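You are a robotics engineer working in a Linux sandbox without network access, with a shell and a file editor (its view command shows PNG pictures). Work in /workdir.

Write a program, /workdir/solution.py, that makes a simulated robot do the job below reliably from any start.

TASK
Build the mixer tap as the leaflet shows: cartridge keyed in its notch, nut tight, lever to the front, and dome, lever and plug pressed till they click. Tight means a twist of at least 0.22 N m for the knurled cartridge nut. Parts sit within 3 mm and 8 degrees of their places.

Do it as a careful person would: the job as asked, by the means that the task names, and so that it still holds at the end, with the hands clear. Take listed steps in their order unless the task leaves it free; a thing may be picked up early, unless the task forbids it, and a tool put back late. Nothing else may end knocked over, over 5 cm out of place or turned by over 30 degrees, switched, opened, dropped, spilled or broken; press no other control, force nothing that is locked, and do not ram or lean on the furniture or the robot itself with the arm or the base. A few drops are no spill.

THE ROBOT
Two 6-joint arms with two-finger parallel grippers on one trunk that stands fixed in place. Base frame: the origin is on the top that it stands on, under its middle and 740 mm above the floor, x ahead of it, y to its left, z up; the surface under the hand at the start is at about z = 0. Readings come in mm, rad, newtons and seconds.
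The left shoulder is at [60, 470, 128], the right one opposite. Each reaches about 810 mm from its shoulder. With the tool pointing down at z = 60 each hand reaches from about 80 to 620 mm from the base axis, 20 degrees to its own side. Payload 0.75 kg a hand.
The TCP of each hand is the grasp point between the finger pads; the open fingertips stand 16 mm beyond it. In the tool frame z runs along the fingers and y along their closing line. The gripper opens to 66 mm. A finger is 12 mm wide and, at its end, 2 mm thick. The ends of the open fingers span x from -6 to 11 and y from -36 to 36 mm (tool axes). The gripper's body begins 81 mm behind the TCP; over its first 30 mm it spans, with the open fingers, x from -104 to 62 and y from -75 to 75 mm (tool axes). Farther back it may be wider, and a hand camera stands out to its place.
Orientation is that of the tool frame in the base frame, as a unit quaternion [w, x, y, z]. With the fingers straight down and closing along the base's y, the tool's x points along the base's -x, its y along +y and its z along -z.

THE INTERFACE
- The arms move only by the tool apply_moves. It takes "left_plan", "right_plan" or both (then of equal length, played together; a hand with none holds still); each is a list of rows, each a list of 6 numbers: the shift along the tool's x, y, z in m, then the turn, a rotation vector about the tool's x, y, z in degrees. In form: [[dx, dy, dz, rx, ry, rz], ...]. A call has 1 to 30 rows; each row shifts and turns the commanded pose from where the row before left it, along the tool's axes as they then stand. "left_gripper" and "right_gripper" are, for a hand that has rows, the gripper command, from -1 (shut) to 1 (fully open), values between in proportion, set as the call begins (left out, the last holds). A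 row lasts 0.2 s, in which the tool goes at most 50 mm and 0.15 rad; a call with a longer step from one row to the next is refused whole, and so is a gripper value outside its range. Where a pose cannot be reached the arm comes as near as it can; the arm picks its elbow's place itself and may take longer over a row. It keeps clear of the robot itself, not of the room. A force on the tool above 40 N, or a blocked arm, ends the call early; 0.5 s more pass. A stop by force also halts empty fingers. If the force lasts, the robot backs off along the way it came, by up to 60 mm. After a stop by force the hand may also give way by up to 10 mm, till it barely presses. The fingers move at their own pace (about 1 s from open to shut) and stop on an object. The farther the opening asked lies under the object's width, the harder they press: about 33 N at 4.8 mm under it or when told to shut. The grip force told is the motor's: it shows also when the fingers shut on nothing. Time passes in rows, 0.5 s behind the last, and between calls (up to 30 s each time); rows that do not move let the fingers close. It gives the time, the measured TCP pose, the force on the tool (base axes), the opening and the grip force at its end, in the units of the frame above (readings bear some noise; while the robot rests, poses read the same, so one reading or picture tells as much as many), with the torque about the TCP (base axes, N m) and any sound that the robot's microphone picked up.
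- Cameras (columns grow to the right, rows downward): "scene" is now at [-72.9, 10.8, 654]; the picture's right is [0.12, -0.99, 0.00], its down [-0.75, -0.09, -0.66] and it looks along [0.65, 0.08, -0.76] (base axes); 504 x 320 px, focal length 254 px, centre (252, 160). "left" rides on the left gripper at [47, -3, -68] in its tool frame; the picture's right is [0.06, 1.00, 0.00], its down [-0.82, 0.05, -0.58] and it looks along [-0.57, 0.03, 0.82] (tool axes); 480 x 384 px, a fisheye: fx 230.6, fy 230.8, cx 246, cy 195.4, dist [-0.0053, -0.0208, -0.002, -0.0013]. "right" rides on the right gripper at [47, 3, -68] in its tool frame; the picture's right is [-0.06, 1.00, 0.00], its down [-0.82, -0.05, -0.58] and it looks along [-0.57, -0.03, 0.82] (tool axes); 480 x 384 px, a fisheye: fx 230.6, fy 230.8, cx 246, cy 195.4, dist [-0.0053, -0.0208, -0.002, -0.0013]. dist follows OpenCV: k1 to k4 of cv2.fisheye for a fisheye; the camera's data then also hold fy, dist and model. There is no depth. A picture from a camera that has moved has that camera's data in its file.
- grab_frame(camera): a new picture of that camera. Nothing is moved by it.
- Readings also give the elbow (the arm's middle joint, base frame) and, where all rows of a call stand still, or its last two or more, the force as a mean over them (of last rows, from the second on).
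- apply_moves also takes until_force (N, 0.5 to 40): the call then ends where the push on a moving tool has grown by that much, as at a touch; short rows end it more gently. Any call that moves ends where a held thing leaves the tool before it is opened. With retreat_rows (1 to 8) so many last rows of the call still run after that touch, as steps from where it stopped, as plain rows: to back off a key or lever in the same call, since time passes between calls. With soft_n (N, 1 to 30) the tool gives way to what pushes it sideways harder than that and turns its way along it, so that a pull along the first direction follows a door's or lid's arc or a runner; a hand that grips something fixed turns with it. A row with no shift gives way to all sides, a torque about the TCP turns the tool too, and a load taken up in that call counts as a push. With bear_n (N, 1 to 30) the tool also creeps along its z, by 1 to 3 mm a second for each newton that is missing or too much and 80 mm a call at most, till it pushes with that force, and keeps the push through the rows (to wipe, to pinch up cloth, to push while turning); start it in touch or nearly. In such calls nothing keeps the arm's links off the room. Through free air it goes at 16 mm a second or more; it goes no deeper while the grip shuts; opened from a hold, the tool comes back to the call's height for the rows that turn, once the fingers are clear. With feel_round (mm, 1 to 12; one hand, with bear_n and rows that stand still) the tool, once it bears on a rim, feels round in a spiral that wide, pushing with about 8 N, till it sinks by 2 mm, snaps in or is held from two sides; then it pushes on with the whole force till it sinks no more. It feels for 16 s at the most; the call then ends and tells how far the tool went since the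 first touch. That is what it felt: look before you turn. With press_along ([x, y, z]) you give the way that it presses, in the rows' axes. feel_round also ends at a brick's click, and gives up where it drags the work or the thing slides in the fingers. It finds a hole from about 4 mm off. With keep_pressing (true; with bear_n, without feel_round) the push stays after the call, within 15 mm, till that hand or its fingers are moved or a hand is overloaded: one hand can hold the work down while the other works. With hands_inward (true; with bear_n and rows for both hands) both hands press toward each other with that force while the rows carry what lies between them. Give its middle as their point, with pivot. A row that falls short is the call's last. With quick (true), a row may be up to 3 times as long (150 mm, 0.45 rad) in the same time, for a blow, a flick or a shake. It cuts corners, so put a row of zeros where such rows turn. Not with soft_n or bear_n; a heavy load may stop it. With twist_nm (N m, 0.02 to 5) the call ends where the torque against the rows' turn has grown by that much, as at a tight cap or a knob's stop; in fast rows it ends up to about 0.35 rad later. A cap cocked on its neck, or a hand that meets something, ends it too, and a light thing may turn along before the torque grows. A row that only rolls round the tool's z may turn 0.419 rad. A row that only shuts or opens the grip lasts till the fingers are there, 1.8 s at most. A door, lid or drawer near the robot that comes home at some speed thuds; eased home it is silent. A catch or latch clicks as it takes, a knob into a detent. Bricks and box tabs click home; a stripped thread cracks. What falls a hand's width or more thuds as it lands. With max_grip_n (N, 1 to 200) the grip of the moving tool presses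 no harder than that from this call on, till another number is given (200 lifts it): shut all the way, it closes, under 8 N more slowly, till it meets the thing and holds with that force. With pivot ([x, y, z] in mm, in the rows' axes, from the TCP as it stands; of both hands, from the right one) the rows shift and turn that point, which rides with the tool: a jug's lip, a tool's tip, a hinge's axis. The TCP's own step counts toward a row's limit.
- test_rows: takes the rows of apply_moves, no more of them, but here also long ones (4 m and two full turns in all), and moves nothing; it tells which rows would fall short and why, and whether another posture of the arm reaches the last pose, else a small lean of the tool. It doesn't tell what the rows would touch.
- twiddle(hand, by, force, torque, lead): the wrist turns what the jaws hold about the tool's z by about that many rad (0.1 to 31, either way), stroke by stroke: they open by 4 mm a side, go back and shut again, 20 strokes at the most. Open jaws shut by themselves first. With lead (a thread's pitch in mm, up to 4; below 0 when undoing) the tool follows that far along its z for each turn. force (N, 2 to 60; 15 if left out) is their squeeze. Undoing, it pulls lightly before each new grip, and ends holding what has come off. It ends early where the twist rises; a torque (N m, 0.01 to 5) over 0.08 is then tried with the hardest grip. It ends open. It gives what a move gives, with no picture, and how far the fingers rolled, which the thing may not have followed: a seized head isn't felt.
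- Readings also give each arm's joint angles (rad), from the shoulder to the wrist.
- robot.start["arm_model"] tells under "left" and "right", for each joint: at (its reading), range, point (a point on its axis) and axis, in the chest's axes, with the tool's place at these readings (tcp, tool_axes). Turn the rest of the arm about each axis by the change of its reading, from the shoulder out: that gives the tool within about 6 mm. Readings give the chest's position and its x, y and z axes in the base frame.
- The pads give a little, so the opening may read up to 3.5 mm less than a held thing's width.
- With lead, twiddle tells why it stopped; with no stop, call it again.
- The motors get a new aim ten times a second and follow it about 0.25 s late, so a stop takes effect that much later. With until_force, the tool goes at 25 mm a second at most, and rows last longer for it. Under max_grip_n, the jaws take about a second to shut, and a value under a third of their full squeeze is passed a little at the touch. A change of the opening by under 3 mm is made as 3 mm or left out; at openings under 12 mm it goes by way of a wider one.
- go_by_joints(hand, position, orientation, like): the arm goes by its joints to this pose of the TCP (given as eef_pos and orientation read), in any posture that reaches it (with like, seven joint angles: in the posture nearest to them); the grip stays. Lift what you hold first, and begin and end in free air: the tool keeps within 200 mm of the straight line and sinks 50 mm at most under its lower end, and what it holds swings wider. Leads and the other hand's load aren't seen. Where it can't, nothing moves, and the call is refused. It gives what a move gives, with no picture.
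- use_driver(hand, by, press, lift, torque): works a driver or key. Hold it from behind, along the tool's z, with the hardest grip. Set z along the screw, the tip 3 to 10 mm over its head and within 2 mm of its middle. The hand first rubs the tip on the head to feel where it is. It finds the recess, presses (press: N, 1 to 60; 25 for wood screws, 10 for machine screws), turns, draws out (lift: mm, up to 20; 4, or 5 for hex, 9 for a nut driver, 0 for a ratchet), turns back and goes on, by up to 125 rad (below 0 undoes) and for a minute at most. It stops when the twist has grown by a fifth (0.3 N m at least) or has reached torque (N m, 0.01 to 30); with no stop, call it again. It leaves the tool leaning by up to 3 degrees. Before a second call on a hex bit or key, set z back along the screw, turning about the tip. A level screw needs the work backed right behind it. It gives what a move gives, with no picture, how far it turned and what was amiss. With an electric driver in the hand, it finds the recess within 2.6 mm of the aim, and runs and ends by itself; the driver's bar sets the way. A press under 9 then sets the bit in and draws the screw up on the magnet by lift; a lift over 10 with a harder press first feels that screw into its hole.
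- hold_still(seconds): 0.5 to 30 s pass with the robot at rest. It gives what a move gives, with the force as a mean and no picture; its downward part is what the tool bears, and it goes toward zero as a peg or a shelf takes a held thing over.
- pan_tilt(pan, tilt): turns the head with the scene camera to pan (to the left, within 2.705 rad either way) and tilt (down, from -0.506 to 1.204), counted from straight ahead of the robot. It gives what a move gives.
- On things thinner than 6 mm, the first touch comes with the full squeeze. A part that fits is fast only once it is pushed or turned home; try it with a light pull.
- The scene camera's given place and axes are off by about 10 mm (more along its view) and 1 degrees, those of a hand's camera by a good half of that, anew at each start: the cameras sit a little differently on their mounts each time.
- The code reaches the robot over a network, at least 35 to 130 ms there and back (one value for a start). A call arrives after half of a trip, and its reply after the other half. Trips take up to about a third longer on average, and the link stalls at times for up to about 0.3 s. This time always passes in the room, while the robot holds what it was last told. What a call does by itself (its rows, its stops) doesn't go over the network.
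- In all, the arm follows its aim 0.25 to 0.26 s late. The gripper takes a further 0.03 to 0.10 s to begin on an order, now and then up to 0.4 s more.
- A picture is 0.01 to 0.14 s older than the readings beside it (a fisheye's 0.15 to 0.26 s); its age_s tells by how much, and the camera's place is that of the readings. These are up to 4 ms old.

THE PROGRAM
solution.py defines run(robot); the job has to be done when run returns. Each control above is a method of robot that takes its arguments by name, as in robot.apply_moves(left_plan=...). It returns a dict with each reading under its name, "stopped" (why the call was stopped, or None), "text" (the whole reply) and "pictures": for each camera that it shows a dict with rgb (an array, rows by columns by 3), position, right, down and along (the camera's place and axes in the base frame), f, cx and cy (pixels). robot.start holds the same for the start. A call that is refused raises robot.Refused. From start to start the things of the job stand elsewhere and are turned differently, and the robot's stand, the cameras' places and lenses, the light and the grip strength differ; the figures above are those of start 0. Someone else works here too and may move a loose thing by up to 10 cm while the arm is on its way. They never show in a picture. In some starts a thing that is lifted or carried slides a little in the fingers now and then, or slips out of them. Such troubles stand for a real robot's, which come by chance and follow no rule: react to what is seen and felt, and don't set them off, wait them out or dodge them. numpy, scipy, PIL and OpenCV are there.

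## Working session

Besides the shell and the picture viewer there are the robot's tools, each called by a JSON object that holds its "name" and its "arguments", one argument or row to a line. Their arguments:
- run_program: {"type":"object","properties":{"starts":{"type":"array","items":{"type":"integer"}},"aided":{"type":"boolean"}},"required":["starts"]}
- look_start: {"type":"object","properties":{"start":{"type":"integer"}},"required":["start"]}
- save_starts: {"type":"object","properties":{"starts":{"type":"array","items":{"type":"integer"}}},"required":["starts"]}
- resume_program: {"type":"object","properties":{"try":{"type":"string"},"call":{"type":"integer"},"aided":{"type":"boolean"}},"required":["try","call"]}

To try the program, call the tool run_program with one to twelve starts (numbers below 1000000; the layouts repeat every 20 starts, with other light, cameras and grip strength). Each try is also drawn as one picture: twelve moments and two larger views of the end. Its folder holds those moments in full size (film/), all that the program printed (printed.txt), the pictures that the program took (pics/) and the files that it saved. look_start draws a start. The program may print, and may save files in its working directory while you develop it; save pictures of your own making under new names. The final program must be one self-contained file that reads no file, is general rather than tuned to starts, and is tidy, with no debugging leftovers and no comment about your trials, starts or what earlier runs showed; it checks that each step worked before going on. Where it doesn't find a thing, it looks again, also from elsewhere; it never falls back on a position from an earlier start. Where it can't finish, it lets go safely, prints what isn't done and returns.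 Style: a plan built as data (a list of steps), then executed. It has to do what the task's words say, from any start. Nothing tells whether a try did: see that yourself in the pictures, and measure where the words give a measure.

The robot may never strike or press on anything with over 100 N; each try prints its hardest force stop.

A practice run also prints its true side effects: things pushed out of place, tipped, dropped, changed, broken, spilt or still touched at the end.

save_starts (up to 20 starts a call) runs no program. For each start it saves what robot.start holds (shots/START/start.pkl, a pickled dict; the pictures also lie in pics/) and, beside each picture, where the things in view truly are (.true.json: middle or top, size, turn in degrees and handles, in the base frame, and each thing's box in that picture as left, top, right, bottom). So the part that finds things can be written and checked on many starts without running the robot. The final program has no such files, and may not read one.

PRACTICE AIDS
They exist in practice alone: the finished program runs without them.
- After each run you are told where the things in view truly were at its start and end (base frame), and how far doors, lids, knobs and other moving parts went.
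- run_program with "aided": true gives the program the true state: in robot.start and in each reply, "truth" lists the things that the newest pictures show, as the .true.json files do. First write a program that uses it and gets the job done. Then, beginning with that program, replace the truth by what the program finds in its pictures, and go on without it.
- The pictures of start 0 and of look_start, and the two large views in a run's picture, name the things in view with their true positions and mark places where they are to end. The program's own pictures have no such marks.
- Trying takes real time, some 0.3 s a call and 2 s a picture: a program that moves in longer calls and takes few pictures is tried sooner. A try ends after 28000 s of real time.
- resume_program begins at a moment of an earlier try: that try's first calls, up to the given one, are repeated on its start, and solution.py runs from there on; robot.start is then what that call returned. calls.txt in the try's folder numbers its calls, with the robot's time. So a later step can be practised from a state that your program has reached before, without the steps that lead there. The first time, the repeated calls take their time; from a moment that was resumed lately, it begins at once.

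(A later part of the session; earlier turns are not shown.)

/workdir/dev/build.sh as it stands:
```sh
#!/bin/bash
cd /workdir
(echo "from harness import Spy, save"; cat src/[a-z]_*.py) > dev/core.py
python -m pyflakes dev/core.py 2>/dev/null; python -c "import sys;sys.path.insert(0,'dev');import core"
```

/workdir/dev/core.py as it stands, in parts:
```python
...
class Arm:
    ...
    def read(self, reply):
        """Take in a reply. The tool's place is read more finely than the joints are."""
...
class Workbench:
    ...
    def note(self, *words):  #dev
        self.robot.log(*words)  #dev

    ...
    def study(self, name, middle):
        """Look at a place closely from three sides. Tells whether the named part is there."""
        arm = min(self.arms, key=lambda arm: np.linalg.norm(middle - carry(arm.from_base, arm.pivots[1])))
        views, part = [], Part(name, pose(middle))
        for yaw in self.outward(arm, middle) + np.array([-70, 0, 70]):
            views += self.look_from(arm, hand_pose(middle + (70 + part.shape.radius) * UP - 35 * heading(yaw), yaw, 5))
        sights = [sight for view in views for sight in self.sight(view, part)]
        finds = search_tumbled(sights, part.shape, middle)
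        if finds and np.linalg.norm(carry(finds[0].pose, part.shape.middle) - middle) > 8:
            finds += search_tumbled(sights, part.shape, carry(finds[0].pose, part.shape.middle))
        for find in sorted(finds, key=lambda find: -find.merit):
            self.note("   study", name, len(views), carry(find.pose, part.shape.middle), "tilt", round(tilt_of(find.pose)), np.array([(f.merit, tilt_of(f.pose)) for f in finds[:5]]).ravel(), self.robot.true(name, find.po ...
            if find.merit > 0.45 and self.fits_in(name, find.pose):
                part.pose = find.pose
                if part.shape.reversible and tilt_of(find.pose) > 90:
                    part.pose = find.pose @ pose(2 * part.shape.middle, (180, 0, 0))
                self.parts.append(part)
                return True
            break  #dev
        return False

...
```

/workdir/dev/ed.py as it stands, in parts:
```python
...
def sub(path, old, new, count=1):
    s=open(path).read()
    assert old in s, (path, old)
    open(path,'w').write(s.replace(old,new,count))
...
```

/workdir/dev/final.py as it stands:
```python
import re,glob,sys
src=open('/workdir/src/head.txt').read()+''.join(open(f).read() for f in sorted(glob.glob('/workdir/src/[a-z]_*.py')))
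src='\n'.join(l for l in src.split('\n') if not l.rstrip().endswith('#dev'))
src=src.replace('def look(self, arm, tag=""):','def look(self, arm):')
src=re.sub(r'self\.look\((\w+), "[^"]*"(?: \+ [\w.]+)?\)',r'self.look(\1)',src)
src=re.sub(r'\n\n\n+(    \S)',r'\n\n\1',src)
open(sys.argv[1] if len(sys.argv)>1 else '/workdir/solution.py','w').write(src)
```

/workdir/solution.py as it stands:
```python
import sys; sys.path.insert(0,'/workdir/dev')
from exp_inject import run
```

```bash
cd /workdir; cat src/g_build.py
```

```text
# ------------------------------------------------------------------ the job

# grip: the radius at which the pads hold a part, and between which heights; side: how far
# round from the part's front the hand looks; lean: the best lean of the hand; yaws: how the
# part may be turned on the tap; way: the height of its underside where it first fits
# closely, and those through which it is lowered; seat: where it ends; top: the opening and
# the height at which the fingertips press on it; finish: what makes it fast.
Step = namedtuple("Step", "name grip sides lean yaws way seat top finish")
PLAN = [
    Step("black ring", (28.4, -1, 12), None, 15, None, (124, 119, 112, 98, 70, 48), 24, (48, 12), "slide"),
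    Step("white ring", (28.4, -3.5, 6), None, 15, None, (124, 119, 112, 98, 70, 50), 36, (48, 6), "slide"),
    Step("spout", (28.6, 30, 50), (-125, -55, 55, 125), 15, (150, 165, 180, 195), (124, 119, 112, 98, 80, 60, 45), 42, (48, 50), "slide"),
    Step("white ring", (28.4, -3.5, 6), None, 15, None, (124, 119, 112, 105, 99), 92, (48, 6), "slide"),
    Step("cartridge", (17, 23, 40), (180,), 15, (180,), (124, 119, 112, 104), 92, (14, 55), "seat"),
    Step("nut", (24.5, 4, 19), None, 10, None, (132, 127, 121), 116, None, "screw"),
    Step("dome", (29, 18, 36), None, 10, None, (135, 130, 122, 112, 104), 98.6, (32, 45.3), "click"),
    Step("lever", (20.7, 3, 24), (0, 180), 10, (180,), (162, 158, 155, 151), 148, (24, 24), "click"),
    Step("plug", (8.9, 7.5, 13), None, 10, None, (174, 172, 170), 166, (0, 14.6), "click"),
]
# Which way a fitted part is to point, and where the fingers go astride it (radius, height, width).
Aim = namedtuple("Aim", "name yaw radius height width")
AIMS = [Aim("spout", 270, 122, 62, 21), Aim("lever", 180, 72, 38, 15)]
# Where to try again around the axis when a part catches on a rim.
SHIFTS = np.vstack([np.zeros((2, 3)), 1.1 * heading(np.arange(0, 360, 90)), 1.9 * heading(np.arange(45, 360, 90))])[:, :2]
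NUT_TWIST = 0.42
ATTEMPTS = 8


def awkwardness(step, yaw):
    """The cost of holding a part from this side."""
    if step.sides is None:
        return 0
    return (2 if step.name == "spout" else 0.15) * np.abs(wrap(yaw - np.array(step.sides))).min()


def opening_for(step):
    return min(2 * step.grip[0] + 22, OPEN)


class Job(Workbench):
    """Builds the tap, one step of the plan after the other."""

    def next_part(self, step):
        if not self.loose(step.name):
            raise Trouble(f"the {step.name} is nowhere to be seen")
        return min(self.loose(step.name), key=lambda part: np.hypot(*part.pose[:2, 3]))

    def on_tap(self, step, part):
        keyed = step.yaws is not None and len(step.yaws) == 1
        return np.linalg.norm(part.pose[:2, 3] - self.axis()) < 4 and step.seat - 4 < part.pose[2, 3] < step.way[1] + 1 \
            and tilt_of(part.pose) < 12 and not (keyed and abs(wrap(yaw_of(part.pose) - step.yaws[0])) > 15)

    def find_again(self, steps, last):
        """After a mishap, find the parts for these steps. The first one, last seen at last,
        may be on the tap or lie anywhere, turned any way."""
        step, names, shape = steps[0], [step.name for step in steps], SHAPES[steps[0].name]
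        views = self.survey(names)
        if len(self.loose(step.name)) == names.count(step.name):
            part = self.next_part(step)
            self.parts.remove(part)
            if self.study(step.name, part.middle()):
                return
        part = Part(step.name, upright(0, 0, step.seat))
        near = [view for view in views if view.registered and np.hypot(*view.camera[:2, 3]) < 220]
        on_tap = [part.middle() for yaw in step.yaws or (0,) if near and self.inspect(near, step, part, yaw)][:1]
        if np.hypot(*last[:2]) < 70:
            on_tap.append(np.r_[self.axis(), self.top() + shape.height / 2 - 5])
        if not any(self.study(step.name, place) for place in on_tap):
            views += self.tour(WIDE_SURVEY)
            any(self.study(step.name, place) for place in self.leads(views, shape, last))

    # -- taking a part

    def room_to_take(self, step, part, hold):
        """How far the hand stays from other things, from the part's own bars, and from the ground."""
        hand, take, solids = hand_points(opening_for(step)), part.pose @ hold, self.solids(part)
        return (clearance(np.vstack([carry(drawn_back(take, by), hand) for by in (0, 15, 35, 55)]), solids),
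                part.shape.bar_gap(carry(hold, np.vstack([hand, hand_points(2 * step.grip[0])]))),
                headroom(carry(take, hand)))

    def cost_to_take(self, step, part, arm, hold):
        take = part.pose @ hold
        if arm.solve(take) is None or arm.solve(drawn_back(take, 55)) is None:
            return np.inf
        room, gap, above = self.room_to_take(step, part, hold)
        return 2 * max(10 - room, 0) + 3 * max(3 - gap, 0) if min(room, gap, above) > 0.2 else np.inf

    def plan_grip(self, step, part):
        """Choose the arm, its hold on a standing part, and the part's yaw on the tap; or None."""
        options, (_, low, high) = [], step.grip
        for arm, (yaw, lean) in product(self.arms, grid(np.arange(-175, 180, 10), np.arange(0, 36, 5))):
            hold = upright_hold(low, high, yaw, lean)
            take, outward = part.pose @ hold, self.outward(arm, self.axis())
            cost = 0.6 * abs(lean - step.lean) + awkwardness(step, yaw) + 0.5 * max(155 - tilt_of(take), 0) \
                + 0.06 * abs(wrap(yaw_of(take) + 180 - self.outward(arm, take[:2, 3]))) + 0.4 * self.strain(arm, raised(take, 50))
            for end in step.yaws or [outward - yaw]:
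                over = upright(*self.axis(), self.top() + 25, end) @ hold
                options.append((cost + 0.08 * abs(wrap(end + yaw - outward)) + 0.4 * self.strain(arm, over), arm, yaw, lean, end))
        least, best = np.inf, None
        for cost, arm, yaw, lean, end in sorted(options, key=lambda option: option[0]):
            if cost > least or tilt_of(part.pose) > 48:
                break
            hold = upright_hold(low, high, yaw, lean)
            short = np.clip(1.5 - self.room_to_take(step, part, hold)[2], 0, high - low - 4)
            hold = upright_hold(low + short, high, yaw, lean)
            put = upright(*self.axis(), self.top(), end) @ hold
            if arm.solve(put) is not None and arm.solve(raised(put, 25)) is not None:
                cost += self.cost_to_take(step, part, arm, hold) + short
                if cost < least:
                    least, best = cost, (arm, hold, end)
        if best:  #dev
            self.note("plan", step.name, best[0].side, "cost", round(least), "room", np.array(self.room_to_take(step, part, best[1])), "side", round(wrap(yaw_of(best[1]) + 180)), "end", round(best[2]), "hand yaw", round(wrap(yaw_of(part.pose @ best[1]) + 180)), "lean", round(180 - tilt_of(best[1])))  #dev
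        return best

    def take(self, step, part, arm, hold, level=True):
        """Pick a part up; with level, bring it upright as it rises."""
        take, back = part.pose @ hold, drawn_back(part.pose @ hold, 1)[:3, 3] - (part.pose @ hold)[:3, 3]
        wall = carry(part.pose, drum(step.grip[0], 0, step.grip[2]))
        depth = ((wall - carry(take, [PADS[0], 0, 16])) @ back).max()
        arm.set_grip(opening_for(step))
        self.travel(arm, drawn_back(part.pose @ hold, depth + 40))
        self.spot(arm, part, 12)
        arm.go(drawn_back(part.pose @ hold, depth + 12))
        self.spot(arm, part, 6)
        arm.go(drawn_back(part.pose @ hold, depth + 5), within=1.5)
        if not arm.go(part.pose @ hold, within=1.3):
            raise Trouble(f"the fingers met something beside the {step.name}")
        self.spot(arm, part, 4)
        if np.linalg.norm(difference(part.pose @ hold, arm.tool())[:3]) > 2:
            arm.go(part.pose @ hold, within=1.3)
        self.note("   at", difference(part.pose @ hold, arm.tool()))  #dev
        arm.set_grip(0)
        self.note("   shut", arm.width, arm.reply[arm.side + "_grip_force"], difference(part.pose @ hold, arm.tool()))  #dev
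        arm.load, part.in_hand = part, inverse(arm.tool()) @ part.pose
        self.check_hold(arm)
        if abs(arm.width - 2 * step.grip[0]) > 4.5:
            raise Trouble(f"the {step.name} was not gripped across its middle")
        for lift in (10, 15, 15, 15) if step.name == "spout" else (12, 20):
            target = raised(part.pose, lift)
            if level:
                target = upright(*target[:3, 3], yaw_of(target))
            if not arm.go(target @ inverse(part.in_hand), free=False):
                raise Trouble(f"the {step.name} could not be lifted")
            self.check_hold(arm)

    def let_go(self, arm, rise):
        """Open the hand a little and draw it back."""
        part, arm.load, arm.lost, width = arm.load, None, False, arm.width
        if part is not None:
            part.pose, part.in_hand, width = arm.tool() @ part.in_hand, None, max(width, 2 * part.shape.radius - 2)
        arm.set_grip(min(width + 14, OPEN))
        while rise > 5 and arm.solve(drawn_back(arm.tool(), rise)) is None:
            rise -= 5
        arm.go(drawn_back(arm.tool(), rise))

    # -- setting a part down

    def plan_place(self, arm, part, hold, turn):
        """The tool's pose that sets a part, so held and turned, on a free spot; or None."""
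        hand, solids, options = carry(hold, hand_points(OPEN)), self.solids(part), []
        own = np.vstack(part.shape.hulls)
        for yaw in range(0, 360, 30):
            start = upright(0, 0, 0, yaw) @ pose(turn=turn) @ pose(-part.shape.middle)
            start = raised(start, BOARD_TOP - carry(start, own)[:, 2].min())
            for x, y in grid(np.arange(-30, 151, 30), span(240, 30)):
                where = pose((x, y, 0)) @ start
                if headroom(carry(where, hand)) < 0.5:
                    continue
                room = min(clearance(carry(where, own[::3]), solids), clearance(carry(where, hand), solids) + 12, 30)
                # The next hold comes from the part's top, which is best turned to the robot.
                cost = 0.03 * np.hypot(*(where - part.pose)[:2, 3]) + 8 * where[0, 2] - room \
                    + 0.05 * abs(wrap(yaw_of(where @ hold) + 180 - self.outward(arm, where[:3, 3])))
                options += [(cost, where @ hold)] * int(room > 14)
        return next((target for _, target in sorted(options, key=lambda option: option[0])
                     if arm.solve(target) is not None and arm.solve(drawn_back(target, 50)) is not None), None)

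    def put_down(self, arm):
        """Set what the hand holds on a free spot of the board, as upright as can be."""
        part = arm.load
        for _, turn in rests(part.shape, inverse(part.in_hand)):
            target = self.plan_place(arm, part, inverse(part.in_hand), turn)
            if target is not None:
                where = target @ part.in_hand
                self.note("   put down", part.name, where[:3, 3], "tilt", round(tilt_of(where)), "lean", round(180 - tilt_of(target)))  #dev
                self.travel(arm, raised(target, 20))
                self.check_hold(arm)
                arm.go(raised(target, 3 - headroom(np.vstack(part.hulls(target @ part.in_hand)))))
                arm.go(raised(arm.tool(), -3), free=False)
                return self.let_go(arm, 50)
        raise Trouble(f"there is no place to set the {part.name} down")

    def turn_up(self, step, part):
        """Take a part that lies badly and set it down better."""
        _, low, high = max(part.shape.walls)
        options, least, best = [], np.inf, None
        for height, yaw, lean in grid(np.linspace(low, high, 7)[1::2], np.arange(-175, 180, 10), np.arange(-175, 180, 10)):
            hold = hold_at(height, min(7, part.shape.radius / 2), yaw, lean)
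            take = part.pose @ hold
            if tilt_of(take) > 124:
                cost = 0.8 * (180 - tilt_of(take)) + 40 * abs(take[2, 1]) + 0.3 * awkwardness(step, yaw) \
                    + 0.5 * abs(height - part.shape.height / 2)
                options += [(cost + extra, arm, hold, turn) for extra, turn in rests(part.shape, hold) for arm in self.arms]
        for cost, arm, hold, turn in sorted(options, key=lambda option: option[0]):
            if cost > least:
                break
            cost += 0.4 * self.strain(arm, part.pose @ hold) + self.cost_to_take(step, part, arm, hold)
            if cost < least - 3 and self.plan_place(arm, part, hold, turn) is not None:
                least, best = cost, (arm, hold)
        if best is None:
            raise Trouble(f"there is no way to take the {step.name}")
        self.note("turn up", step.name, best[0].side, "cost", round(least), "tilt", round(tilt_of(part.pose)), "lean", round(180 - tilt_of(part.pose @ best[1])), "room", np.array(self.room_to_take(step, part, best[1])))  #dev
        self.take(step, part, *best, level=False)
        self.put_down(best[0])
        self.parts.remove(part)
        if not self.study(step.name, part.middle()):
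            raise Trouble(f"the {step.name} has rolled away")

    def clear_hands(self):
        """After a mishap: put down what is still held and take both hands home."""
        for arm in self.arms:
            part = arm.load
            if part is not None and not arm.lost and abs(arm.width - 2 * part.shape.radius) < 5:
                part.pose = arm.tool() @ part.in_hand
                over_tap = np.hypot(*part.pose[:2, 3]) < 5 and part.pose[2, 3] < self.top() + 2
                if not over_tap and headroom(np.vstack(part.hulls())) > 12:
                    with suppress(Trouble):
                        self.put_down(arm)
            arm.set_grip(arm.width, max_grip_n=200)
            if arm.load is not None:
                self.let_go(arm, 40)
        for arm in sorted(self.arms, key=lambda arm: abs(arm.tool()[1, 3])):
            self.route(arm, self.home(arm))
            arm.anchor()

    # -- putting it on

    def aim(self, arm, z, yaw, shift=(0, 0)):
        return upright(*(self.axis() + shift), z, yaw) @ inverse(arm.load.in_hand)

    def height(self, arm):
        return (arm.tool() @ arm.load.in_hand)[2, 3]

    def lower(self, step, arm, end, shift):
        """Lower the held part along its way. Tells whether it got through."""
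        start, drift = self.height(arm), arm.drift.copy()
        for z in step.way[1:]:
            for _ in range(3):
                before = self.height(arm)
                if before < z + 2:
                    break
                went = arm.go(self.aim(arm, z, end, shift))
                self.state(arm, f"down {z}")  #dev
                if not went or self.height(arm) > max(before - 1, z + 2):
                    arm.drift = drift * went
                    return False
            if start > z == step.way[2]:
                self.check_hold(arm)
        return True

    def thread(self, step, arm, end):
        """Line the held part up with the tap and lower it, anew wherever it catches."""
        ledge = step.way[0]
        for shift in SHIFTS:
            arm.go(self.aim(arm, ledge + 11, end, shift))
            arm.go(self.aim(arm, ledge + 6, end, shift))
            self.find_axis(self.check_hold(arm))
            arm.go(self.aim(arm, ledge + 3, end, shift), within=1.2)
            self.state(arm, "over")  #dev
            if self.lower(step, arm, end, shift):
                return
            ledge = self.height(arm)
        raise Trouble(f"the {step.name} does not go on")

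    def state(self, arm, what):  #dev
        where = arm.tool() @ arm.load.in_hand  #dev
        self.note("   ", what, where[:3, 3] - [*self.axis(), 0], "tilt", round(tilt_of(where), 1), "yaw", round(yaw_of(where), 1), "F", arm.force, "w", arm.width)  #dev

    def put_on(self, step, part, arm, hold, end):
        self.take(step, part, arm, hold)
        self.snaps_before = self.snaps()
        self.travel(arm, self.aim(arm, self.top() + 22, end))
        self.find_axis(self.check_hold(arm))
        if self.top() > step.way[0] + 10:
            arm.go(self.aim(arm, self.top() + 4, end))
        self.thread(step, arm, end)
        if step.finish == "click":
            for force in (0, 4, 8, 12, 15):
                z = self.height(arm)
                if self.clicked() or not arm.push(self.aim(arm, z - 2, end), force, np.r_[self.axis(), z]):
                    break
                self.state(arm, f"push {force}")  #dev
            arm.go(arm.tool(), free=False)
        self.let_go(arm, max(self.top() + 20 - arm.tool()[2, 3], 28))
        self.check_place(arm, step, part)

    def check_place(self, arm, step, part):
        if not self.inspect([self.look(arm, "check " + step.name)], step, part, yaw_of(part.pose)) or not self.on_tap(step, part):
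            raise Trouble(f"the {step.name} is not on the tap")

    # -- making it fast

    def clicked(self):
        return self.snaps() > self.snaps_before

    def press(self, step, part, forces):
        """Press a part down with the fingertips, ever harder, till it is home."""
        (width, top), options = step.top, []
        low = max(part.pose[2, 3] + top, 50)
        high = max(low, self.top()) + 22
        for arm, lean in product(self.arms, (5, 10, 15, 20, 25)):
            hold = hand_pose((0, 0, 0), self.outward(arm, self.axis()), lean) @ pose((-9, 0, -16))
            over = pose((*self.axis(), high + 3)) @ hold
            if arm.solve(over) is not None:
                options.append((lean + self.strain(arm, over) + 0.02 * np.linalg.norm(arm.tool()[:3, 3] - over[:3, 3]), arm, hold))
        _, arm, hold = min(options, key=lambda option: option[0])

        def tips_at(z):
            return pose((*self.axis(), z)) @ hold

        def tips():
            return (arm.tool() @ inverse(hold))[2, 3]

        self.travel(arm, tips_at(high))
        self.find_axis(self.look(arm, "press " + step.name))
        arm.set_grip(width)
        arm.go(tips_at(low + 9))
        arm.go(tips_at(low + 4), within=1.2)
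        for force in forces:
            z, snaps = tips(), self.snaps()
            went = arm.push(tips_at(max(z - 2, 50)), force, np.r_[self.axis(), z])
            self.note("   press", force, (arm.tool() @ inverse(hold))[:3, 3] - [*self.axis(), top], arm.force, arm.width)  #dev
            down = tips() < step.seat + top + 1.3 and z - tips() < 0.4
            if not went or self.snaps() > snaps or down and (step.finish != "click" or self.clicked()):
                break
        felt = tips() - top
        arm.go(tips_at(tips() + 8), free=False)
        self.let_go(arm, max(high - arm.tool()[2, 3], 15))
        self.check_place(arm, step, part)
        part.pose[2, 3] = min(part.pose[2, 3], max(felt, step.seat))

    def slide(self, step, part):
        if part.pose[2, 3] > step.seat + 4:
            self.press(step, part, (0, 2, 4, 4, 6, 6, 6, 6))

    def seat(self, step, part):
        self.press(step, part, (0, 0, 4, 8, 12, 15, 18, 21, 24, 27, 30, 33, 36))

    def click(self, step, part):
        if not self.clicked() or part.pose[2, 3] > step.seat + 3:
            self.press(step, part, (0, 0, 4, 8, 12, 16, 20, 24, 28, 32, 36, 42))
        if not self.clicked():
            raise Stuck(f"the {step.name} has not clicked")

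    def screw(self, step, part):
        """Turn the nut down stroke by stroke with the wrist's roll, then tighten it."""
        def around(arm, z):
            return hand_pose((*self.axis(), z + 19), self.outward(arm, self.axis()), 0)

        def roll(angle, **options):
            return arm.play([np.r_[arm.command[:5], clockwise * angle]], rests=2, **options)

        arm = min(self.arms, key=lambda arm: self.strain(arm, around(arm, 150)) - 0.05 * self.outward(arm, self.axis()))
        arm.set_grip(62)
        self.travel(arm, around(arm, self.top() - 7))
        self.find_axis(self.look(arm, "screw"))
        clockwise, tight = -np.sign(arm.chain(arm.joints)[1][5, 5]), False
        for stroke in range(7):
            z = max(part.pose[2, 3] - stroke, step.seat)
            arm.go(around(arm, z + 5) if stroke == 0 else hand_pose((*self.axis(), z + 24), yaw_of(arm.tool()) + 180, 0))
            roll(-2.8)
            arm.go(hand_pose((*self.axis(), z + 19), yaw_of(arm.tool()) + 180, 0), within=1.2)
            arm.set_grip(0, max_grip_n=20)
            arm.push(raised(arm.tool(), -1), 1.5, arm.tool()[:3, 3])
            loose = all(roll(angle, twist_nm=0.3) for angle in (-1.4, 0, 1.4, 2.7))
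            self.note("   stroke", stroke, arm.side, loose, round(arm.joints[5], 2), arm.width, arm.force, arm.reply[arm.side + "_torque"], arm.tool()[:3, 3], self.robot.true("nut", part.pose))  #dev
            for _ in range(0 if loose else 10):
                roll(clockwise * arm.command[5] + 0.02)
                self.note("   tighten", round(arm.command[5] - arm.joints[5], 3), round(arm.joints[5], 3), arm.reply[arm.side + "_torque"])  #dev
                tight = abs(arm.reply[arm.side + "_torque"][2]) > NUT_TWIST
                if tight:
                    break
            arm.set_grip(62, max_grip_n=200)
            if tight:
                break
        self.let_go(arm, 35)
        self.check_place(arm, step, part)
        if not tight:
            raise Stuck("the nut does not come tight")

    def attempt(self, step, anew):
        """One go at a step; with anew, a part that is already on the tap is put on afresh."""
        part = self.next_part(step)
        if anew or not self.on_tap(step, part):
            for _ in range(4):
                plan = self.plan_grip(step, part)
                if plan is not None:
                    break
                self.turn_up(step, part)
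                part = self.parts[-1]
            else:
                raise Trouble(f"the {step.name} does not come to stand")
            self.put_on(step, part, *plan)
        getattr(self, step.finish)(step, part)
        if part.pose[2, 3] - step.seat > (4 if step.finish == "slide" else 3) or tilt_of(part.pose) > 6:
            raise Stuck(f"the {step.name} does not sit in its place")
        part.pose, part.fitted = upright(*self.axis(), step.seat, yaw_of(part.pose)), True
        self.guide = part if step.name in ("cartridge", "lever") else self.guide

    def fit(self, steps):
        """Carry out the first of these steps, trying again after a mishap."""
        step, stuck, self.snaps_before = steps[0], 0, self.snaps()
        for attempt in range(ATTEMPTS):
            try:
                if attempt:
                    last = self.next_part(step).middle() if self.loose(step.name) else np.zeros(3)
                    self.clear_hands()
                    self.find_again(steps, last)
                    save(self, f"found{attempt}_{len(steps)}")  #dev
                return self.attempt(step, anew=stuck > 0 and stuck % 2 == 0)
            except (Trouble, self.robot.Refused) as trouble:
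                stuck += isinstance(trouble, Stuck)
                print(f"{step.name}: {trouble}")
                self.note("TROUBLE", step.name, trouble)  #dev
        raise Trouble(f"the {step.name} could not be fitted")

    # -- pointing the spout and the lever

    def swivel(self, aim):
        """Swing a fitted part round with the fingers astride its tube or handle."""
        part = next(part for part in self.parts if part.name == aim.name)
        hand, solids = hand_points(aim.width + 30), self.solids(part)

        def astride(yaw, lean):
            return upright(*self.axis(), part.pose[2, 3], yaw) @ hand_pose((aim.radius, 0, aim.height), 180, lean)

        def reach(arm, lean, yaw):
            for end in np.r_[np.arange(yaw, aim.yaw, 5 if yaw < aim.yaw else -5), aim.yaw]:
                joints = arm.solve(astride(end, lean))
                if joints is None or joints[4] < 0.55 or arm.solve(raised(astride(end, lean), 55)) is None \
                        or clearance(carry(astride(end, lean), hand), solids) < 8:
                    break
                yaw = end
            return yaw

        for _ in range(5):
            yaw = yaw_of(part.pose) % 360
            _, arm, lean = min([(abs(reach(arm, lean, yaw) - aim.yaw) + 0.2 * abs(lean - 15)
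                                 + 0.1 * self.strain(arm, astride(yaw, lean)), arm, lean)
                                for arm, lean in product(self.arms, (5, 10, 15, 20, 25))], key=lambda option: option[0])
            end = reach(arm, lean, yaw)
            self.note("swivel", part.name, arm.side, lean, yaw, end)  #dev
            arm.set_grip(aim.width + 30)
            self.travel(arm, raised(astride(yaw, lean), 55))
            if abs(wrap(self.check_turn(arm, part) - aim.yaw)) < 3:
                return
            yaw = yaw_of(part.pose) % 360
            arm.go(astride(yaw, lean))
            arm.set_grip(aim.width + 9)
            path = [arm.solve(astride(turn, lean), arm.joints[5]) for turn in np.linspace(yaw, end, int(abs(end - yaw) / 4) + 2)[1:]]
            arm.follow([joints for joints in path if joints is not None], free=False)
            arm.go(astride(end, lean), free=False)
            arm.set_grip(aim.width + 2)
            self.note("   swept", arm.force, arm.width, difference(arm.tool(), astride(end, lean)))  #dev
            arm.set_grip(aim.width + 30)
            part.pose = upright(*part.pose[:3, 3], end)
            arm.go(raised(arm.tool(), 50))
            if abs(wrap(self.check_turn(arm, part) - aim.yaw)) < 3:
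                return
        raise Trouble(f"the {aim.name} does not point the right way")

    def check_turn(self, arm, part):
        """Look which way a fitted spout or lever points."""
        turns = part.pose @ np.array([upright(0, 0, 0, yaw) for yaw in span(16, 1)])
        find = track(self.sight(self.look(arm, "turn " + part.name), part), part.shape, part.pose, turns,
                     np.diag([0.7, 0.7, 0.7, 0.5, 0.5, 4]) ** 2)
        self.note("   turn", part.name, round(yaw_of(find.pose), 1), round(find.hits), round(find.share, 2), round(find.merit, 2), self.robot.true(part.name, find.pose))  #dev
        part.pose = upright(*part.pose[:3, 3], yaw_of(find.pose))
        return yaw_of(part.pose)


def run(robot):
    robot = Spy(robot)  #dev
    job, steps = Job(robot), list(PLAN)
    try:
        job.survey([step.name for step in steps], job.calibrate())
        while steps:
            save(job, f"step{len(PLAN) - len(steps)}")  #dev
            job.fit(steps)
            steps.pop(0)
        save(job, "swivel")  #dev
        for aim in AIMS:
            job.swivel(aim)
    except (Trouble, robot.Refused) as trouble:
        print(f"Stopped: {trouble}. Not done:", ", ".join([step.name for step in steps] + ["pointing the spout"]))
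    try:
        job.clear_hands()
    except (Trouble, robot.Refused) as trouble:
        print(f"The hands could not be taken clear: {trouble}")
```

```bash
cd /workdir; cat dev/harness.py dev/vv.py dev/lost.py dev/exp_inject.py dev/ed.py; ls runs | tail -30
```

```text
import pickle, os, sys, time, numpy as np
np.set_printoptions(precision=2,suppress=True,linewidth=200)
NAMES={'black base ring':'black ring','white slide ring':'white ring','swivel spout':'spout','blue tap cartridge':'cartridge','knurled cartridge nut':'nut','chrome dome':'dome','tap lever':'lever','red lever plug':'plug'}
class Spy:
    """development only: counts and logs the calls"""
    def __init__(s,robot,n=0):
        s.__dict__.update(robot=robot,n=n,last=robot.start,truth=robot.start.get('truth'),f=open('log.txt','a'),k=0,picture=None,g=open('replies.txt','a'))
        s.y0=([t['centre'][1] for t in s.truth or [] if t['name']=='tap body']+[None])[0]
    def log(s,*a):
        print(f'[{s.n} {s.last.get("time_s",0):.0f}s]',*a,file=s.f,flush=True)
    def __getattr__(s,name):
        t=getattr(s.robot,name)
        if name in('start','Refused'): return t
        def call(**kw):
            s.n+=1
            r=t(**kw)
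            if r.get('truth'): s.truth=r['truth']
            if name=='grab_frame': s.picture=r['pictures'][kw['camera']]
            else:
                s.last=r
                print(f'#{s.n}',name,{k:(np.round(v,4).tolist() if 'plan' in k else v) for k,v in kw.items()},'\n',r['text'].split('truth')[0],file=s.g,flush=True)
                head=[l for l in r['text'].split('\n') if not l.startswith(('left','right','chest','head pan','time_s','truth','stops so far'))]
                if head or r['stopped']: s.log('   >>',name,{k:v for k,v in kw.items() if 'plan' not in k},r['stopped'],'|',' '.join(head)[:500])
            return r
        return call
    def keep(s,tag,view=None,**what):
        s.k+=1
        small=dict(camera=view.camera,clear=np.packbits(view.clear>0.5),white=view.white,registered=view.registered)
        pickle.dump(dict(tag=tag,pic=s.picture,truth=s.truth,n=s.n,small=small,y0=s.y0,**what),open(f'v{s.k:03d}.pkl','wb'))
        return s.k
    def true(s,name,T):
        from core import carry,yaw_of,wrap
        if not s.truth or s.y0 is None: return ''
        ts=[t for t in s.truth if NAMES.get(t['name'])==name]
        if not ts: return 'TRUE unseen'
        def miss(t): return carry(T,{'spout':(71,0,42.5),'lever':(37,0,19),'cartridge':(2,0,34.5)}.get(name,(0,0,t['size'][2]/2)))-np.array(t['centre'])+[275,s.y0,0]
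        t=min(ts,key=lambda t:np.linalg.norm(miss(t)))
        return f"| ERR {miss(t).round(1)} tilt {t['tilt']}"+(f" dyaw {wrap(yaw_of(T)-t['yaw']+(0 if name=='spout' else 90)):.0f}" if name in('spout','lever','cartridge') else '')
def save(job,name):
    r=job.robot;job.robot=None
    for a in job.arms:a.robot=None
    pickle.dump((job,r.n,r.y0),open(f'ck_{name}.pkl','wb'));job.robot=r
    for a in job.arms:a.robot=r
    r.log('CHECKPOINT',name,'call',r.n)
def restore(robot,path):
    job,n,y0=pickle.load(open(path,'rb'));job.robot=Spy(robot,n);job.robot.y0=y0
    for a in job.arms:
        a.robot=job.robot
        if a.side+'_eef_pos' in robot.start:
            d=np.linalg.norm(np.array(robot.start[a.side+'_eef_pos'])-a.reply[a.side+'_eef_pos'])
            if d>3 and a.reply['time_s']==max(b.reply['time_s'] for b in job.arms): raise SystemExit(f'replay differs by {d} mm')
    return job
def true_parts(truth):
    from core import upright,pose,rotation,carry
    y0=[t for t in truth if t['name']=='tap body'][0]['centre'][1];out=[]
    for t in truth:
        n={'black base ring':'black ring','white slide ring':'white ring','swivel spout':'spout','blue tap cartridge':'cartridge','knurled cartridge nut':'nut','chrome dome':'dome','tap lever':'lever','red lever plug':'plug'}.get(t['name'])
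        if not n: continue
        c=np.array(t['centre'])-[275,y0,0];yaw=t['yaw']-(90 if n in('cartridge','lever') else 0)
        off={'spout':(71,0,42.5),'lever':(37,0,19),'cartridge':(2,0,34.5)}.get(n,(0,0,t['size'][2]/2))
        T=pose(c,rotation((0,0,yaw))@rotation((0,t['tilt'] if n in('spout','lever') else 0,0)))@pose(-np.array(off))
        out.append((n,T))
    return out
def tell(robot,*names):
    y0=[t for t in robot.start['truth'] if t['name']=='tap body'] if robot.start.get('truth') else None
    for t in robot.truth or []:
        if any(n in t['name'] for n in names): robot.log('      TRUE',t['name'],t['centre'],t['yaw'],t['tilt'],t['foot_top_z'],{k:v for k,v in t.items() if k not in('name','centre','yaw','tilt','foot_top_z','size','box')})
from core import *
from mont import *
import glob,os
np.set_printoptions(precision=2,suppress=True,linewidth=200)
def rundir(run): return f'/workdir/runs/{run}' if os.path.isdir(f'/workdir/runs/{run}') else glob.glob(f'/workdir/runs/{run}*')[0]
def unpack(s):
    if 'small' in s:
        v=s['view']=View(s['pic']);m=s['small'];v.camera,v.white,v.registered=m['camera'],m['white'],m['registered']
        v.clear=np.unpackbits(m['clear']).reshape(v.clear.shape).astype(np.float32)
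    return s
def load(run,k):
    d=rundir(run)
    return unpack(pickle.load(open(f'{d}/v{k:03d}.pkl','rb')))
def loadall(run):
    d=rundir(run)
    return {int(f[-7:-4]):unpack(pickle.load(open(f,'rb'))) for f in sorted(glob.glob(d+'/v*.pkl'))}
def img(s): return np.ascontiguousarray(s['pic']['rgb'][...,::-1])
def samp(s,P):
    u=s['view'].seen(P).astype(np.float32); return cv2.remap(img(s),u[...,0],u[...,1],cv2.INTER_CUBIC)
def plane(s,o,e,f,s0,s1,z0,z1,sc=6):
    a,z=np.meshgrid(np.arange(s0,s1,1/sc),np.arange(z1,z0,-1/sc))
    im=samp(s,np.array(o)+a[...,None]*np.array(e)+z[...,None]*np.array(f))
    for zz in range(int(np.ceil(z0/5))*5,int(z1),5):
        y=int((z1-zz)*sc);cv2.line(im,(0,y),(8 if zz%10 else 16,y),(0,255,0));cv2.line(im,(im.shape[1]-8,y),(im.shape[1],y),(0,255,0))
        if zz%10==0:cv2.putText(im,str(zz),(0,y-2),0,.4,(0,0,255))
    for ss in range(int(np.ceil(s0/5))*5,int(s1),5):
        x=int((ss-s0)*sc);cv2.line(im,(x,0),(x,6 if ss%10 else 12),(0,255,0))
        if ss%10==0:cv2.putText(im,str(ss),(x-8,24),0,.35,(0,0,255))
    return im
def side(s,xy,z0,z1,r,sc=6):
    p=s['view'].camera[:3,3];d=unit(np.array([xy[0]-p[0],xy[1]-p[1],0]))
    return plane(s,[*xy,0],[d[1],-d[0],0],UP,-r,r,z0,z1,sc)
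def top(s,xy,z,r,sc=6,ry=None): return plane(s,[*xy,z],[0,-1,0],[1,0,0],-(ry or r),ry or r,-r,r,sc)
def over(s,outs,scale=2,box=None,col=((0,255,0),(255,0,255),(0,255,255),(255,255,0)),mask=False,view=None,flip=True):
    v=view or s['view'];im=img(s)
    if mask is not False:
        m=v.clear if mask is True else mask
        im=im.copy();im[...,0]=np.where(m>0,im[...,0],im[...,0]//2+100)
    im=cv2.resize(im,None,fx=scale,fy=scale,interpolation=cv2.INTER_CUBIC)
    for o,c in zip(outs,col*9):
        for u in (v.seen(o[:,:3])+.5)*scale-.5:
            if np.abs(u).max()<5000: cv2.circle(im,tuple((u*16).astype(int)),14,c,-1,cv2.LINE_AA,4)
    if box is not None:
        if len(box)==2: u=v.seen(np.array(box[0],float)).astype(int);box=[u[0]-box[1],u[1]-box[1],u[0]+box[1],u[1]+box[1]]
        im=im[max(0,box[1])*scale:max(1,box[3])*scale,max(0,box[0])*scale:max(1,box[2])*scale]
    return np.ascontiguousarray(im[::-1,::-1]) if flip else im
def outl(s,name,T): return placed(T,SHAPES[name].outline(carry(inverse(T),s['view'].camera[:3,3])))
import sys,re,time; sys.path.insert(0,'/workdir/dev')
from vv import *
from harness import NAMES
def dataset(run):
    k0=int(re.search(r'FINAL SURVEY (\d+)',open(rundir(run)+'/log.txt').read())[1])
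    S=[unpack(pickle.load(open(f,'rb'))) for f in sorted(glob.glob(rundir(run)+'/v*.pkl'))[k0-1:]]
    T={}
    for s in S:
        for t in s['truth']:
            if t['name'] in NAMES: T[(NAMES[t['name']],t['centre'][1]//40 if 'white' in t['name'] else 0)]=(np.array(t['centre'])-[275,s['y0'],0],t['yaw'],t['tilt'])
    return S,[(k[0],*v) for k,v in sorted(T.items())]
def middle(name,T): return carry(T,{'spout':(71,0,42.5),'lever':(37,0,19),'cartridge':(2,0,34.5)}.get(name,(0,0,SHAPES[name].height/2)))
"""Practice only: lets parts fall on the way to the tap, to exercise the recovery."""
import core
from core import *
from harness import *
P=1.0; ONLY=None
class Clumsy(Job):
    def put_on(self,step,part,arm,hold,end):
        n=sum(p.fitted for p in self.parts)
        done=self.__dict__.setdefault('dropped',set())
        rng=np.random.default_rng([int(abs(self.arms[0].rest[0])*1e4),n])
        if n in done or rng.random()>P or (ONLY and step.name not in ONLY): return core.Job0.put_on(self,step,part,arm,hold,end)
        done.add(n)
        self.take(step,part,arm,hold)
        a=arm.tool()@part.in_hand;b=upright(*self.axis(),self.top()+22,end)
        d=difference(b,a);mid=nudged(a,d*rng.uniform(0.15,1.0));mid[2,3]=b[2,3]
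        while arm.solve(mid@inverse(part.in_hand)) is None: mid=nudged(mid,difference(b,mid)*.3)
        self.travel(arm,mid@inverse(part.in_hand))
        self.note('DROP',step.name,mid[:3,3])
        T=nudged(arm.tool(),np.r_[unit(d[:3]*[1,1,0])*15,0,0,0])
        arm.follow(arm.line_to(T),**{arm.side+'_gripper':1.0})
        arm.lost=True
        raise Trouble('dropped on purpose')
core.Job0=core.Job;core.Job=Clumsy
run=core.run
E_='/workdir/src/e_kinds.py';F='/workdir/src/f_job.py';G='/workdir/src/g_build.py';C='/workdir/src/c_arm.py';B='/workdir/src/b_view.py';A='/workdir/src/a_geom.py';D='/workdir/src/d_parts.py'
def sub(path, old, new, count=1):
    s=open(path).read()
    assert old in s, (path, old)
    open(path,'w').write(s.replace(old,new,count))
def between(path, a, b, new):
    s=open(path).read()
    i=s.index(a); j=s.index(b,i)
    open(path,'w').write(s[:i]+new+s[j:])
025_start0
026_start0
027_start0
028_start0
028_start1
028_start2
029_start11
029_start12
029_start16
029_start17
029_start19
029_start3
029_start4
029_start6
030_start0
031_start1
031_start11
031_start12
031_start17
031_start4
031_start6
032_start0
032_start11
032_start6
033_start0
033_start1
033_start2
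033_start3
034_start5
034_start8
```

```bash
cd /workdir; cp -r src old/src5; python - <<'E'
import sys; sys.path.insert(0,'dev')
from ed import *
sub(F,"        for find in sorted(finds, key=lambda find: -find.merit):\n            self.note(\"   study\"","        for find in sorted(finds, key=lambda find: -find.merit)[:1]:\n            self.note(\"   study\"")
sub(F,"            break  #dev\n","")
E
bash dev/build.sh; python dev/final.py; python -c "import ast;ast.parse(open('solution.py').read())"; grep -n "dev\|note(" solution.py | head; wc -l solution.py
```

```text
1743 solution.py
```

{"name": "run_program", "arguments": {
  "starts": [9],
  "aided": false
}}

```text
start 9: the program ran to its end; ended at 665 s after 496 calls; force stops 0; side effects: none; picture: runs/035_start9/film.png
truly, at the start (base frame, mm): black base ring middle [245.0, 145.0, 26.0], turned -90.0 degrees; white slide ring middle [245.0, 240.0, 23.0], turned -90.0 degrees; white slide ring middle [330.0, 200.0, 23.0], turned -90.0 degrees; swivel spout middle [420.0, 187.0, 60.0], turned 90.0 degrees; blue tap cartridge middle [261.0, -122.0, 47.0], turned -77.0 degrees; knurled cartridge nut middle [264.0, -198.0, 22.0], turned 163.0 degrees; chrome dome middle [330.0, -125.0, 35.0], turned -90.0 degrees; tap lever middle [420.0, -93.0, 37.0], turned 0.0 degrees; red lever plug middle [330.0, -215.0, 19.0], turned -90.0 degrees; tap body middle [275.0, 10.0, 68.0], turned -90.0 degrees; tap parts board middle [330.0, 10.0, 28.0], turned -90.0 degrees; mixer tap leaflet middle [590.0, -39.0, 133.0], turned -89.0 degrees; folded blue t-shirt middle [391.0, -447.0, 29.0], turned -89.0 degrees; folded blue t-shirt middle [397.0, -443.0, 9.0], turned -91.0 degrees;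 blue work t-shirt middle [378.0, 479.0, 54.0], its own corners (two of the hem, then the upper outer ends) [[467.0, 449.0, 2.0], [418.0, 468.0, 1.0], [481.0, 540.0, 16.0], [451.0, 522.0, 5.0]], the middle of its top edge [349.0, 484.0, 98.0], 10% lying open
truly, at the end (base frame, mm): black base ring middle [275.0, 11.0, 30.0], turned -96.0 degrees; white slide ring middle [275.0, 10.0, 95.0], turned -84.0 degrees; white slide ring middle [275.0, 11.0, 39.0], turned -96.0 degrees; swivel spout middle [274.0, -61.0, 84.0], turned -91.0 degrees; chrome dome middle [275.0, 11.0, 122.0], turned -82.0 degrees; tap lever middle [238.0, 12.0, 167.0], turned -92.0 degrees; red lever plug middle [275.0, 11.0, 173.0], turned -69.0 degrees; blue work t-shirt middle [378.0, 479.0, 54.0], its own corners (two of the hem, then the upper outer ends) [[467.0, 449.0, 2.0], [418.0, 468.0, 1.0], [481.0, 540.0, 16.0], [451.0, 522.0, 5.0]], the middle of its top edge [349.0, 484.0, 98.0], 10% lying open; folded blue t-shirt middle [391.0, -447.0, 29.0], turned -89.0 degrees; folded blue t-shirt middle [397.0, -443.0, 9.0], turned -91.0 degrees; tap body middle [275.0, 11.0, 68.0], turned -90.0 degrees; tap parts board middle [330.0, 10.0, 28.0], turned -90.0 degrees
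black ring: the black ring is not on the tap
```

View /workdir/runs/035_start9/film.png

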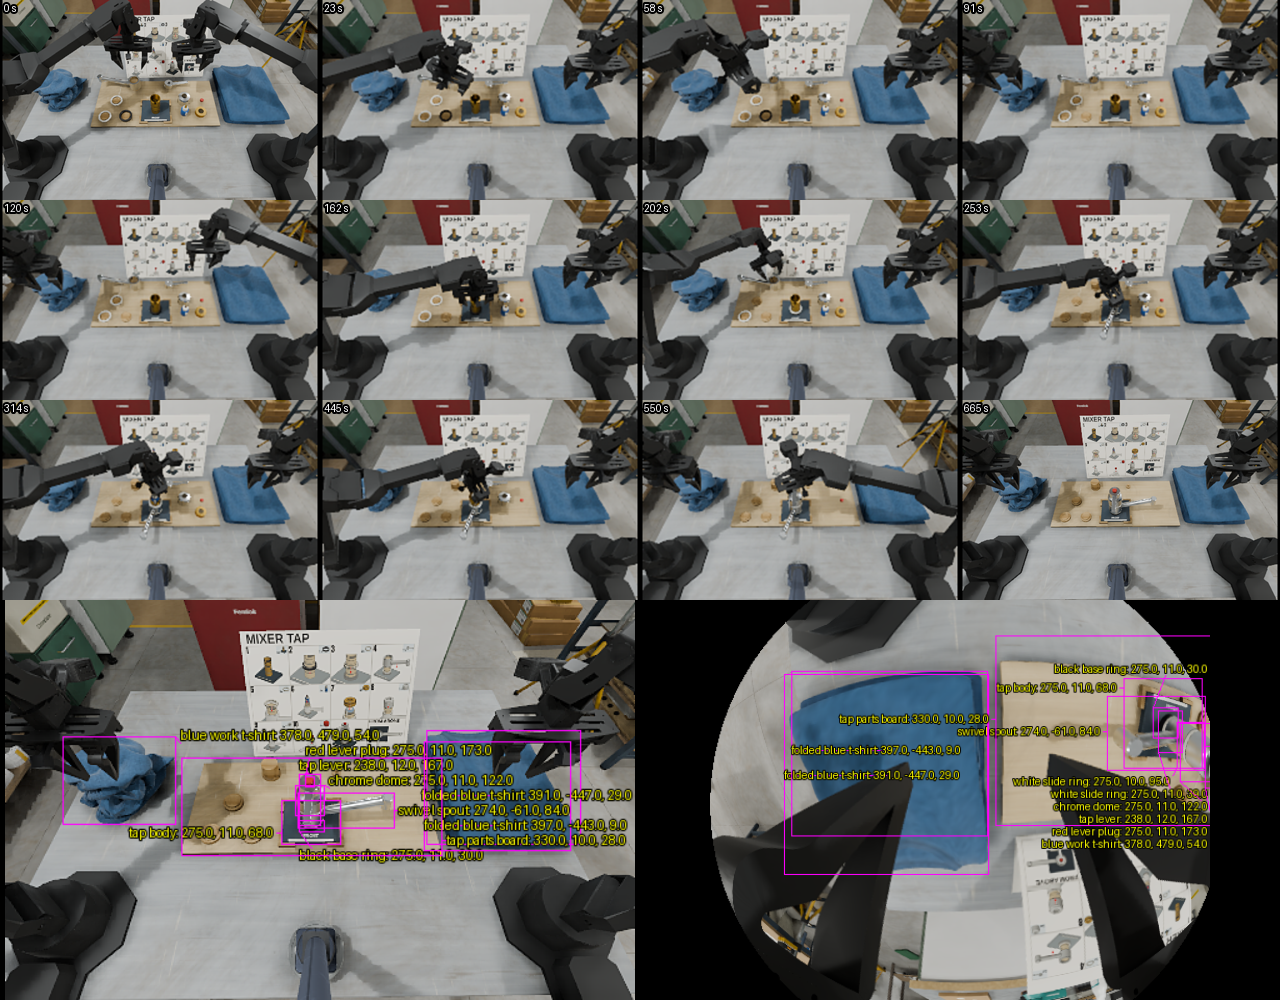

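```bash
cd /workdir; cp solution.py old/fallback1.py; ls runs/035_start9 runs/035_start9/film | head -40; ls runs/035_start9/pics | wc -l; head -c 1500 runs/035_start9/calls.txt; grep -n "left the tool\|thud" runs/035_start9/calls.txt | head
```

```text
runs/035_start9:
calls.txt
film
film.png
pics
printed.txt
solution.py

runs/035_start9/film:
00_0s.png
01_23s.png
02_58s.png
03_91s.png
04_120s.png
05_162s.png
06_202s.png
07_253s.png
08_314s.png
09_445s.png
10_550s.png
11_665s.png
260
1 1.4 s grab_frame
2 2.5 s go_by_joints
3 2.6 s grab_frame
4 3.6 s go_by_joints
5 6.2 s apply_moves
6 8.6 s apply_moves
7 10.3 s apply_moves
8 11.7 s apply_moves
9 11.8 s grab_frame
10 13.4 s apply_moves
11 14.5 s apply_moves
12 14.6 s grab_frame
13 17.8 s apply_moves
14 18.7 s apply_moves
15 18.8 s grab_frame
16 20.8 s apply_moves
17 20.9 s grab_frame
18 23.0 s apply_moves
19 23.1 s grab_frame
20 26.7 s apply_moves
21 27.5 s go_by_joints
22 29.5 s apply_moves
23 31.0 s apply_moves
24 31.1 s grab_frame
25 32.9 s apply_moves
26 34.2 s apply_moves
27 34.3 s grab_frame
28 37.5 s apply_moves
29 37.5 s grab_frame
30 39.5 s apply_moves
31 39.6 s grab_frame
32 41.8 s apply_moves
33 41.8 s grab_frame
34 51.3 s apply_moves
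35 54.7 s apply_moves
36 55.4 s go_by_joints
37 58.0 s apply_moves
38 60.8 s apply_moves
39 60.8 s grab_frame
40 62.3 s apply_moves
41 62.3 s grab_frame
42 63.4 s apply_moves
43 64.5 s apply_moves
44 64.6 s grab_frame
45 66.1 s apply_moves
46 66.2 s grab_frame
47 67.4 s apply_moves
48 67.5 s grab_frame
49 68.7 s apply_moves
50 68.8 s grab_frame
51 71.8 s apply_moves
52 71.9 s grab_frame
53 73.2 s apply_moves
54 74.1 s apply_moves
55 74.2 s grab_frame
56 75.2 s apply_moves
57 76.2 s apply_moves
58 77.2 s apply_moves
59 77.2 s grab_frame
60 78.5 s apply_moves
61 79.9 s apply_moves
62 81.0 s apply_moves
63 82.8 s apply_moves
64 84.6 s apply_moves
65 84.7 s grab_frame
66 85.9 s apply_moves
67 86.6 s apply_moves
68 91.2 s apply_moves
69 92.0 s go_by_joints
70 93.0 s appl
```

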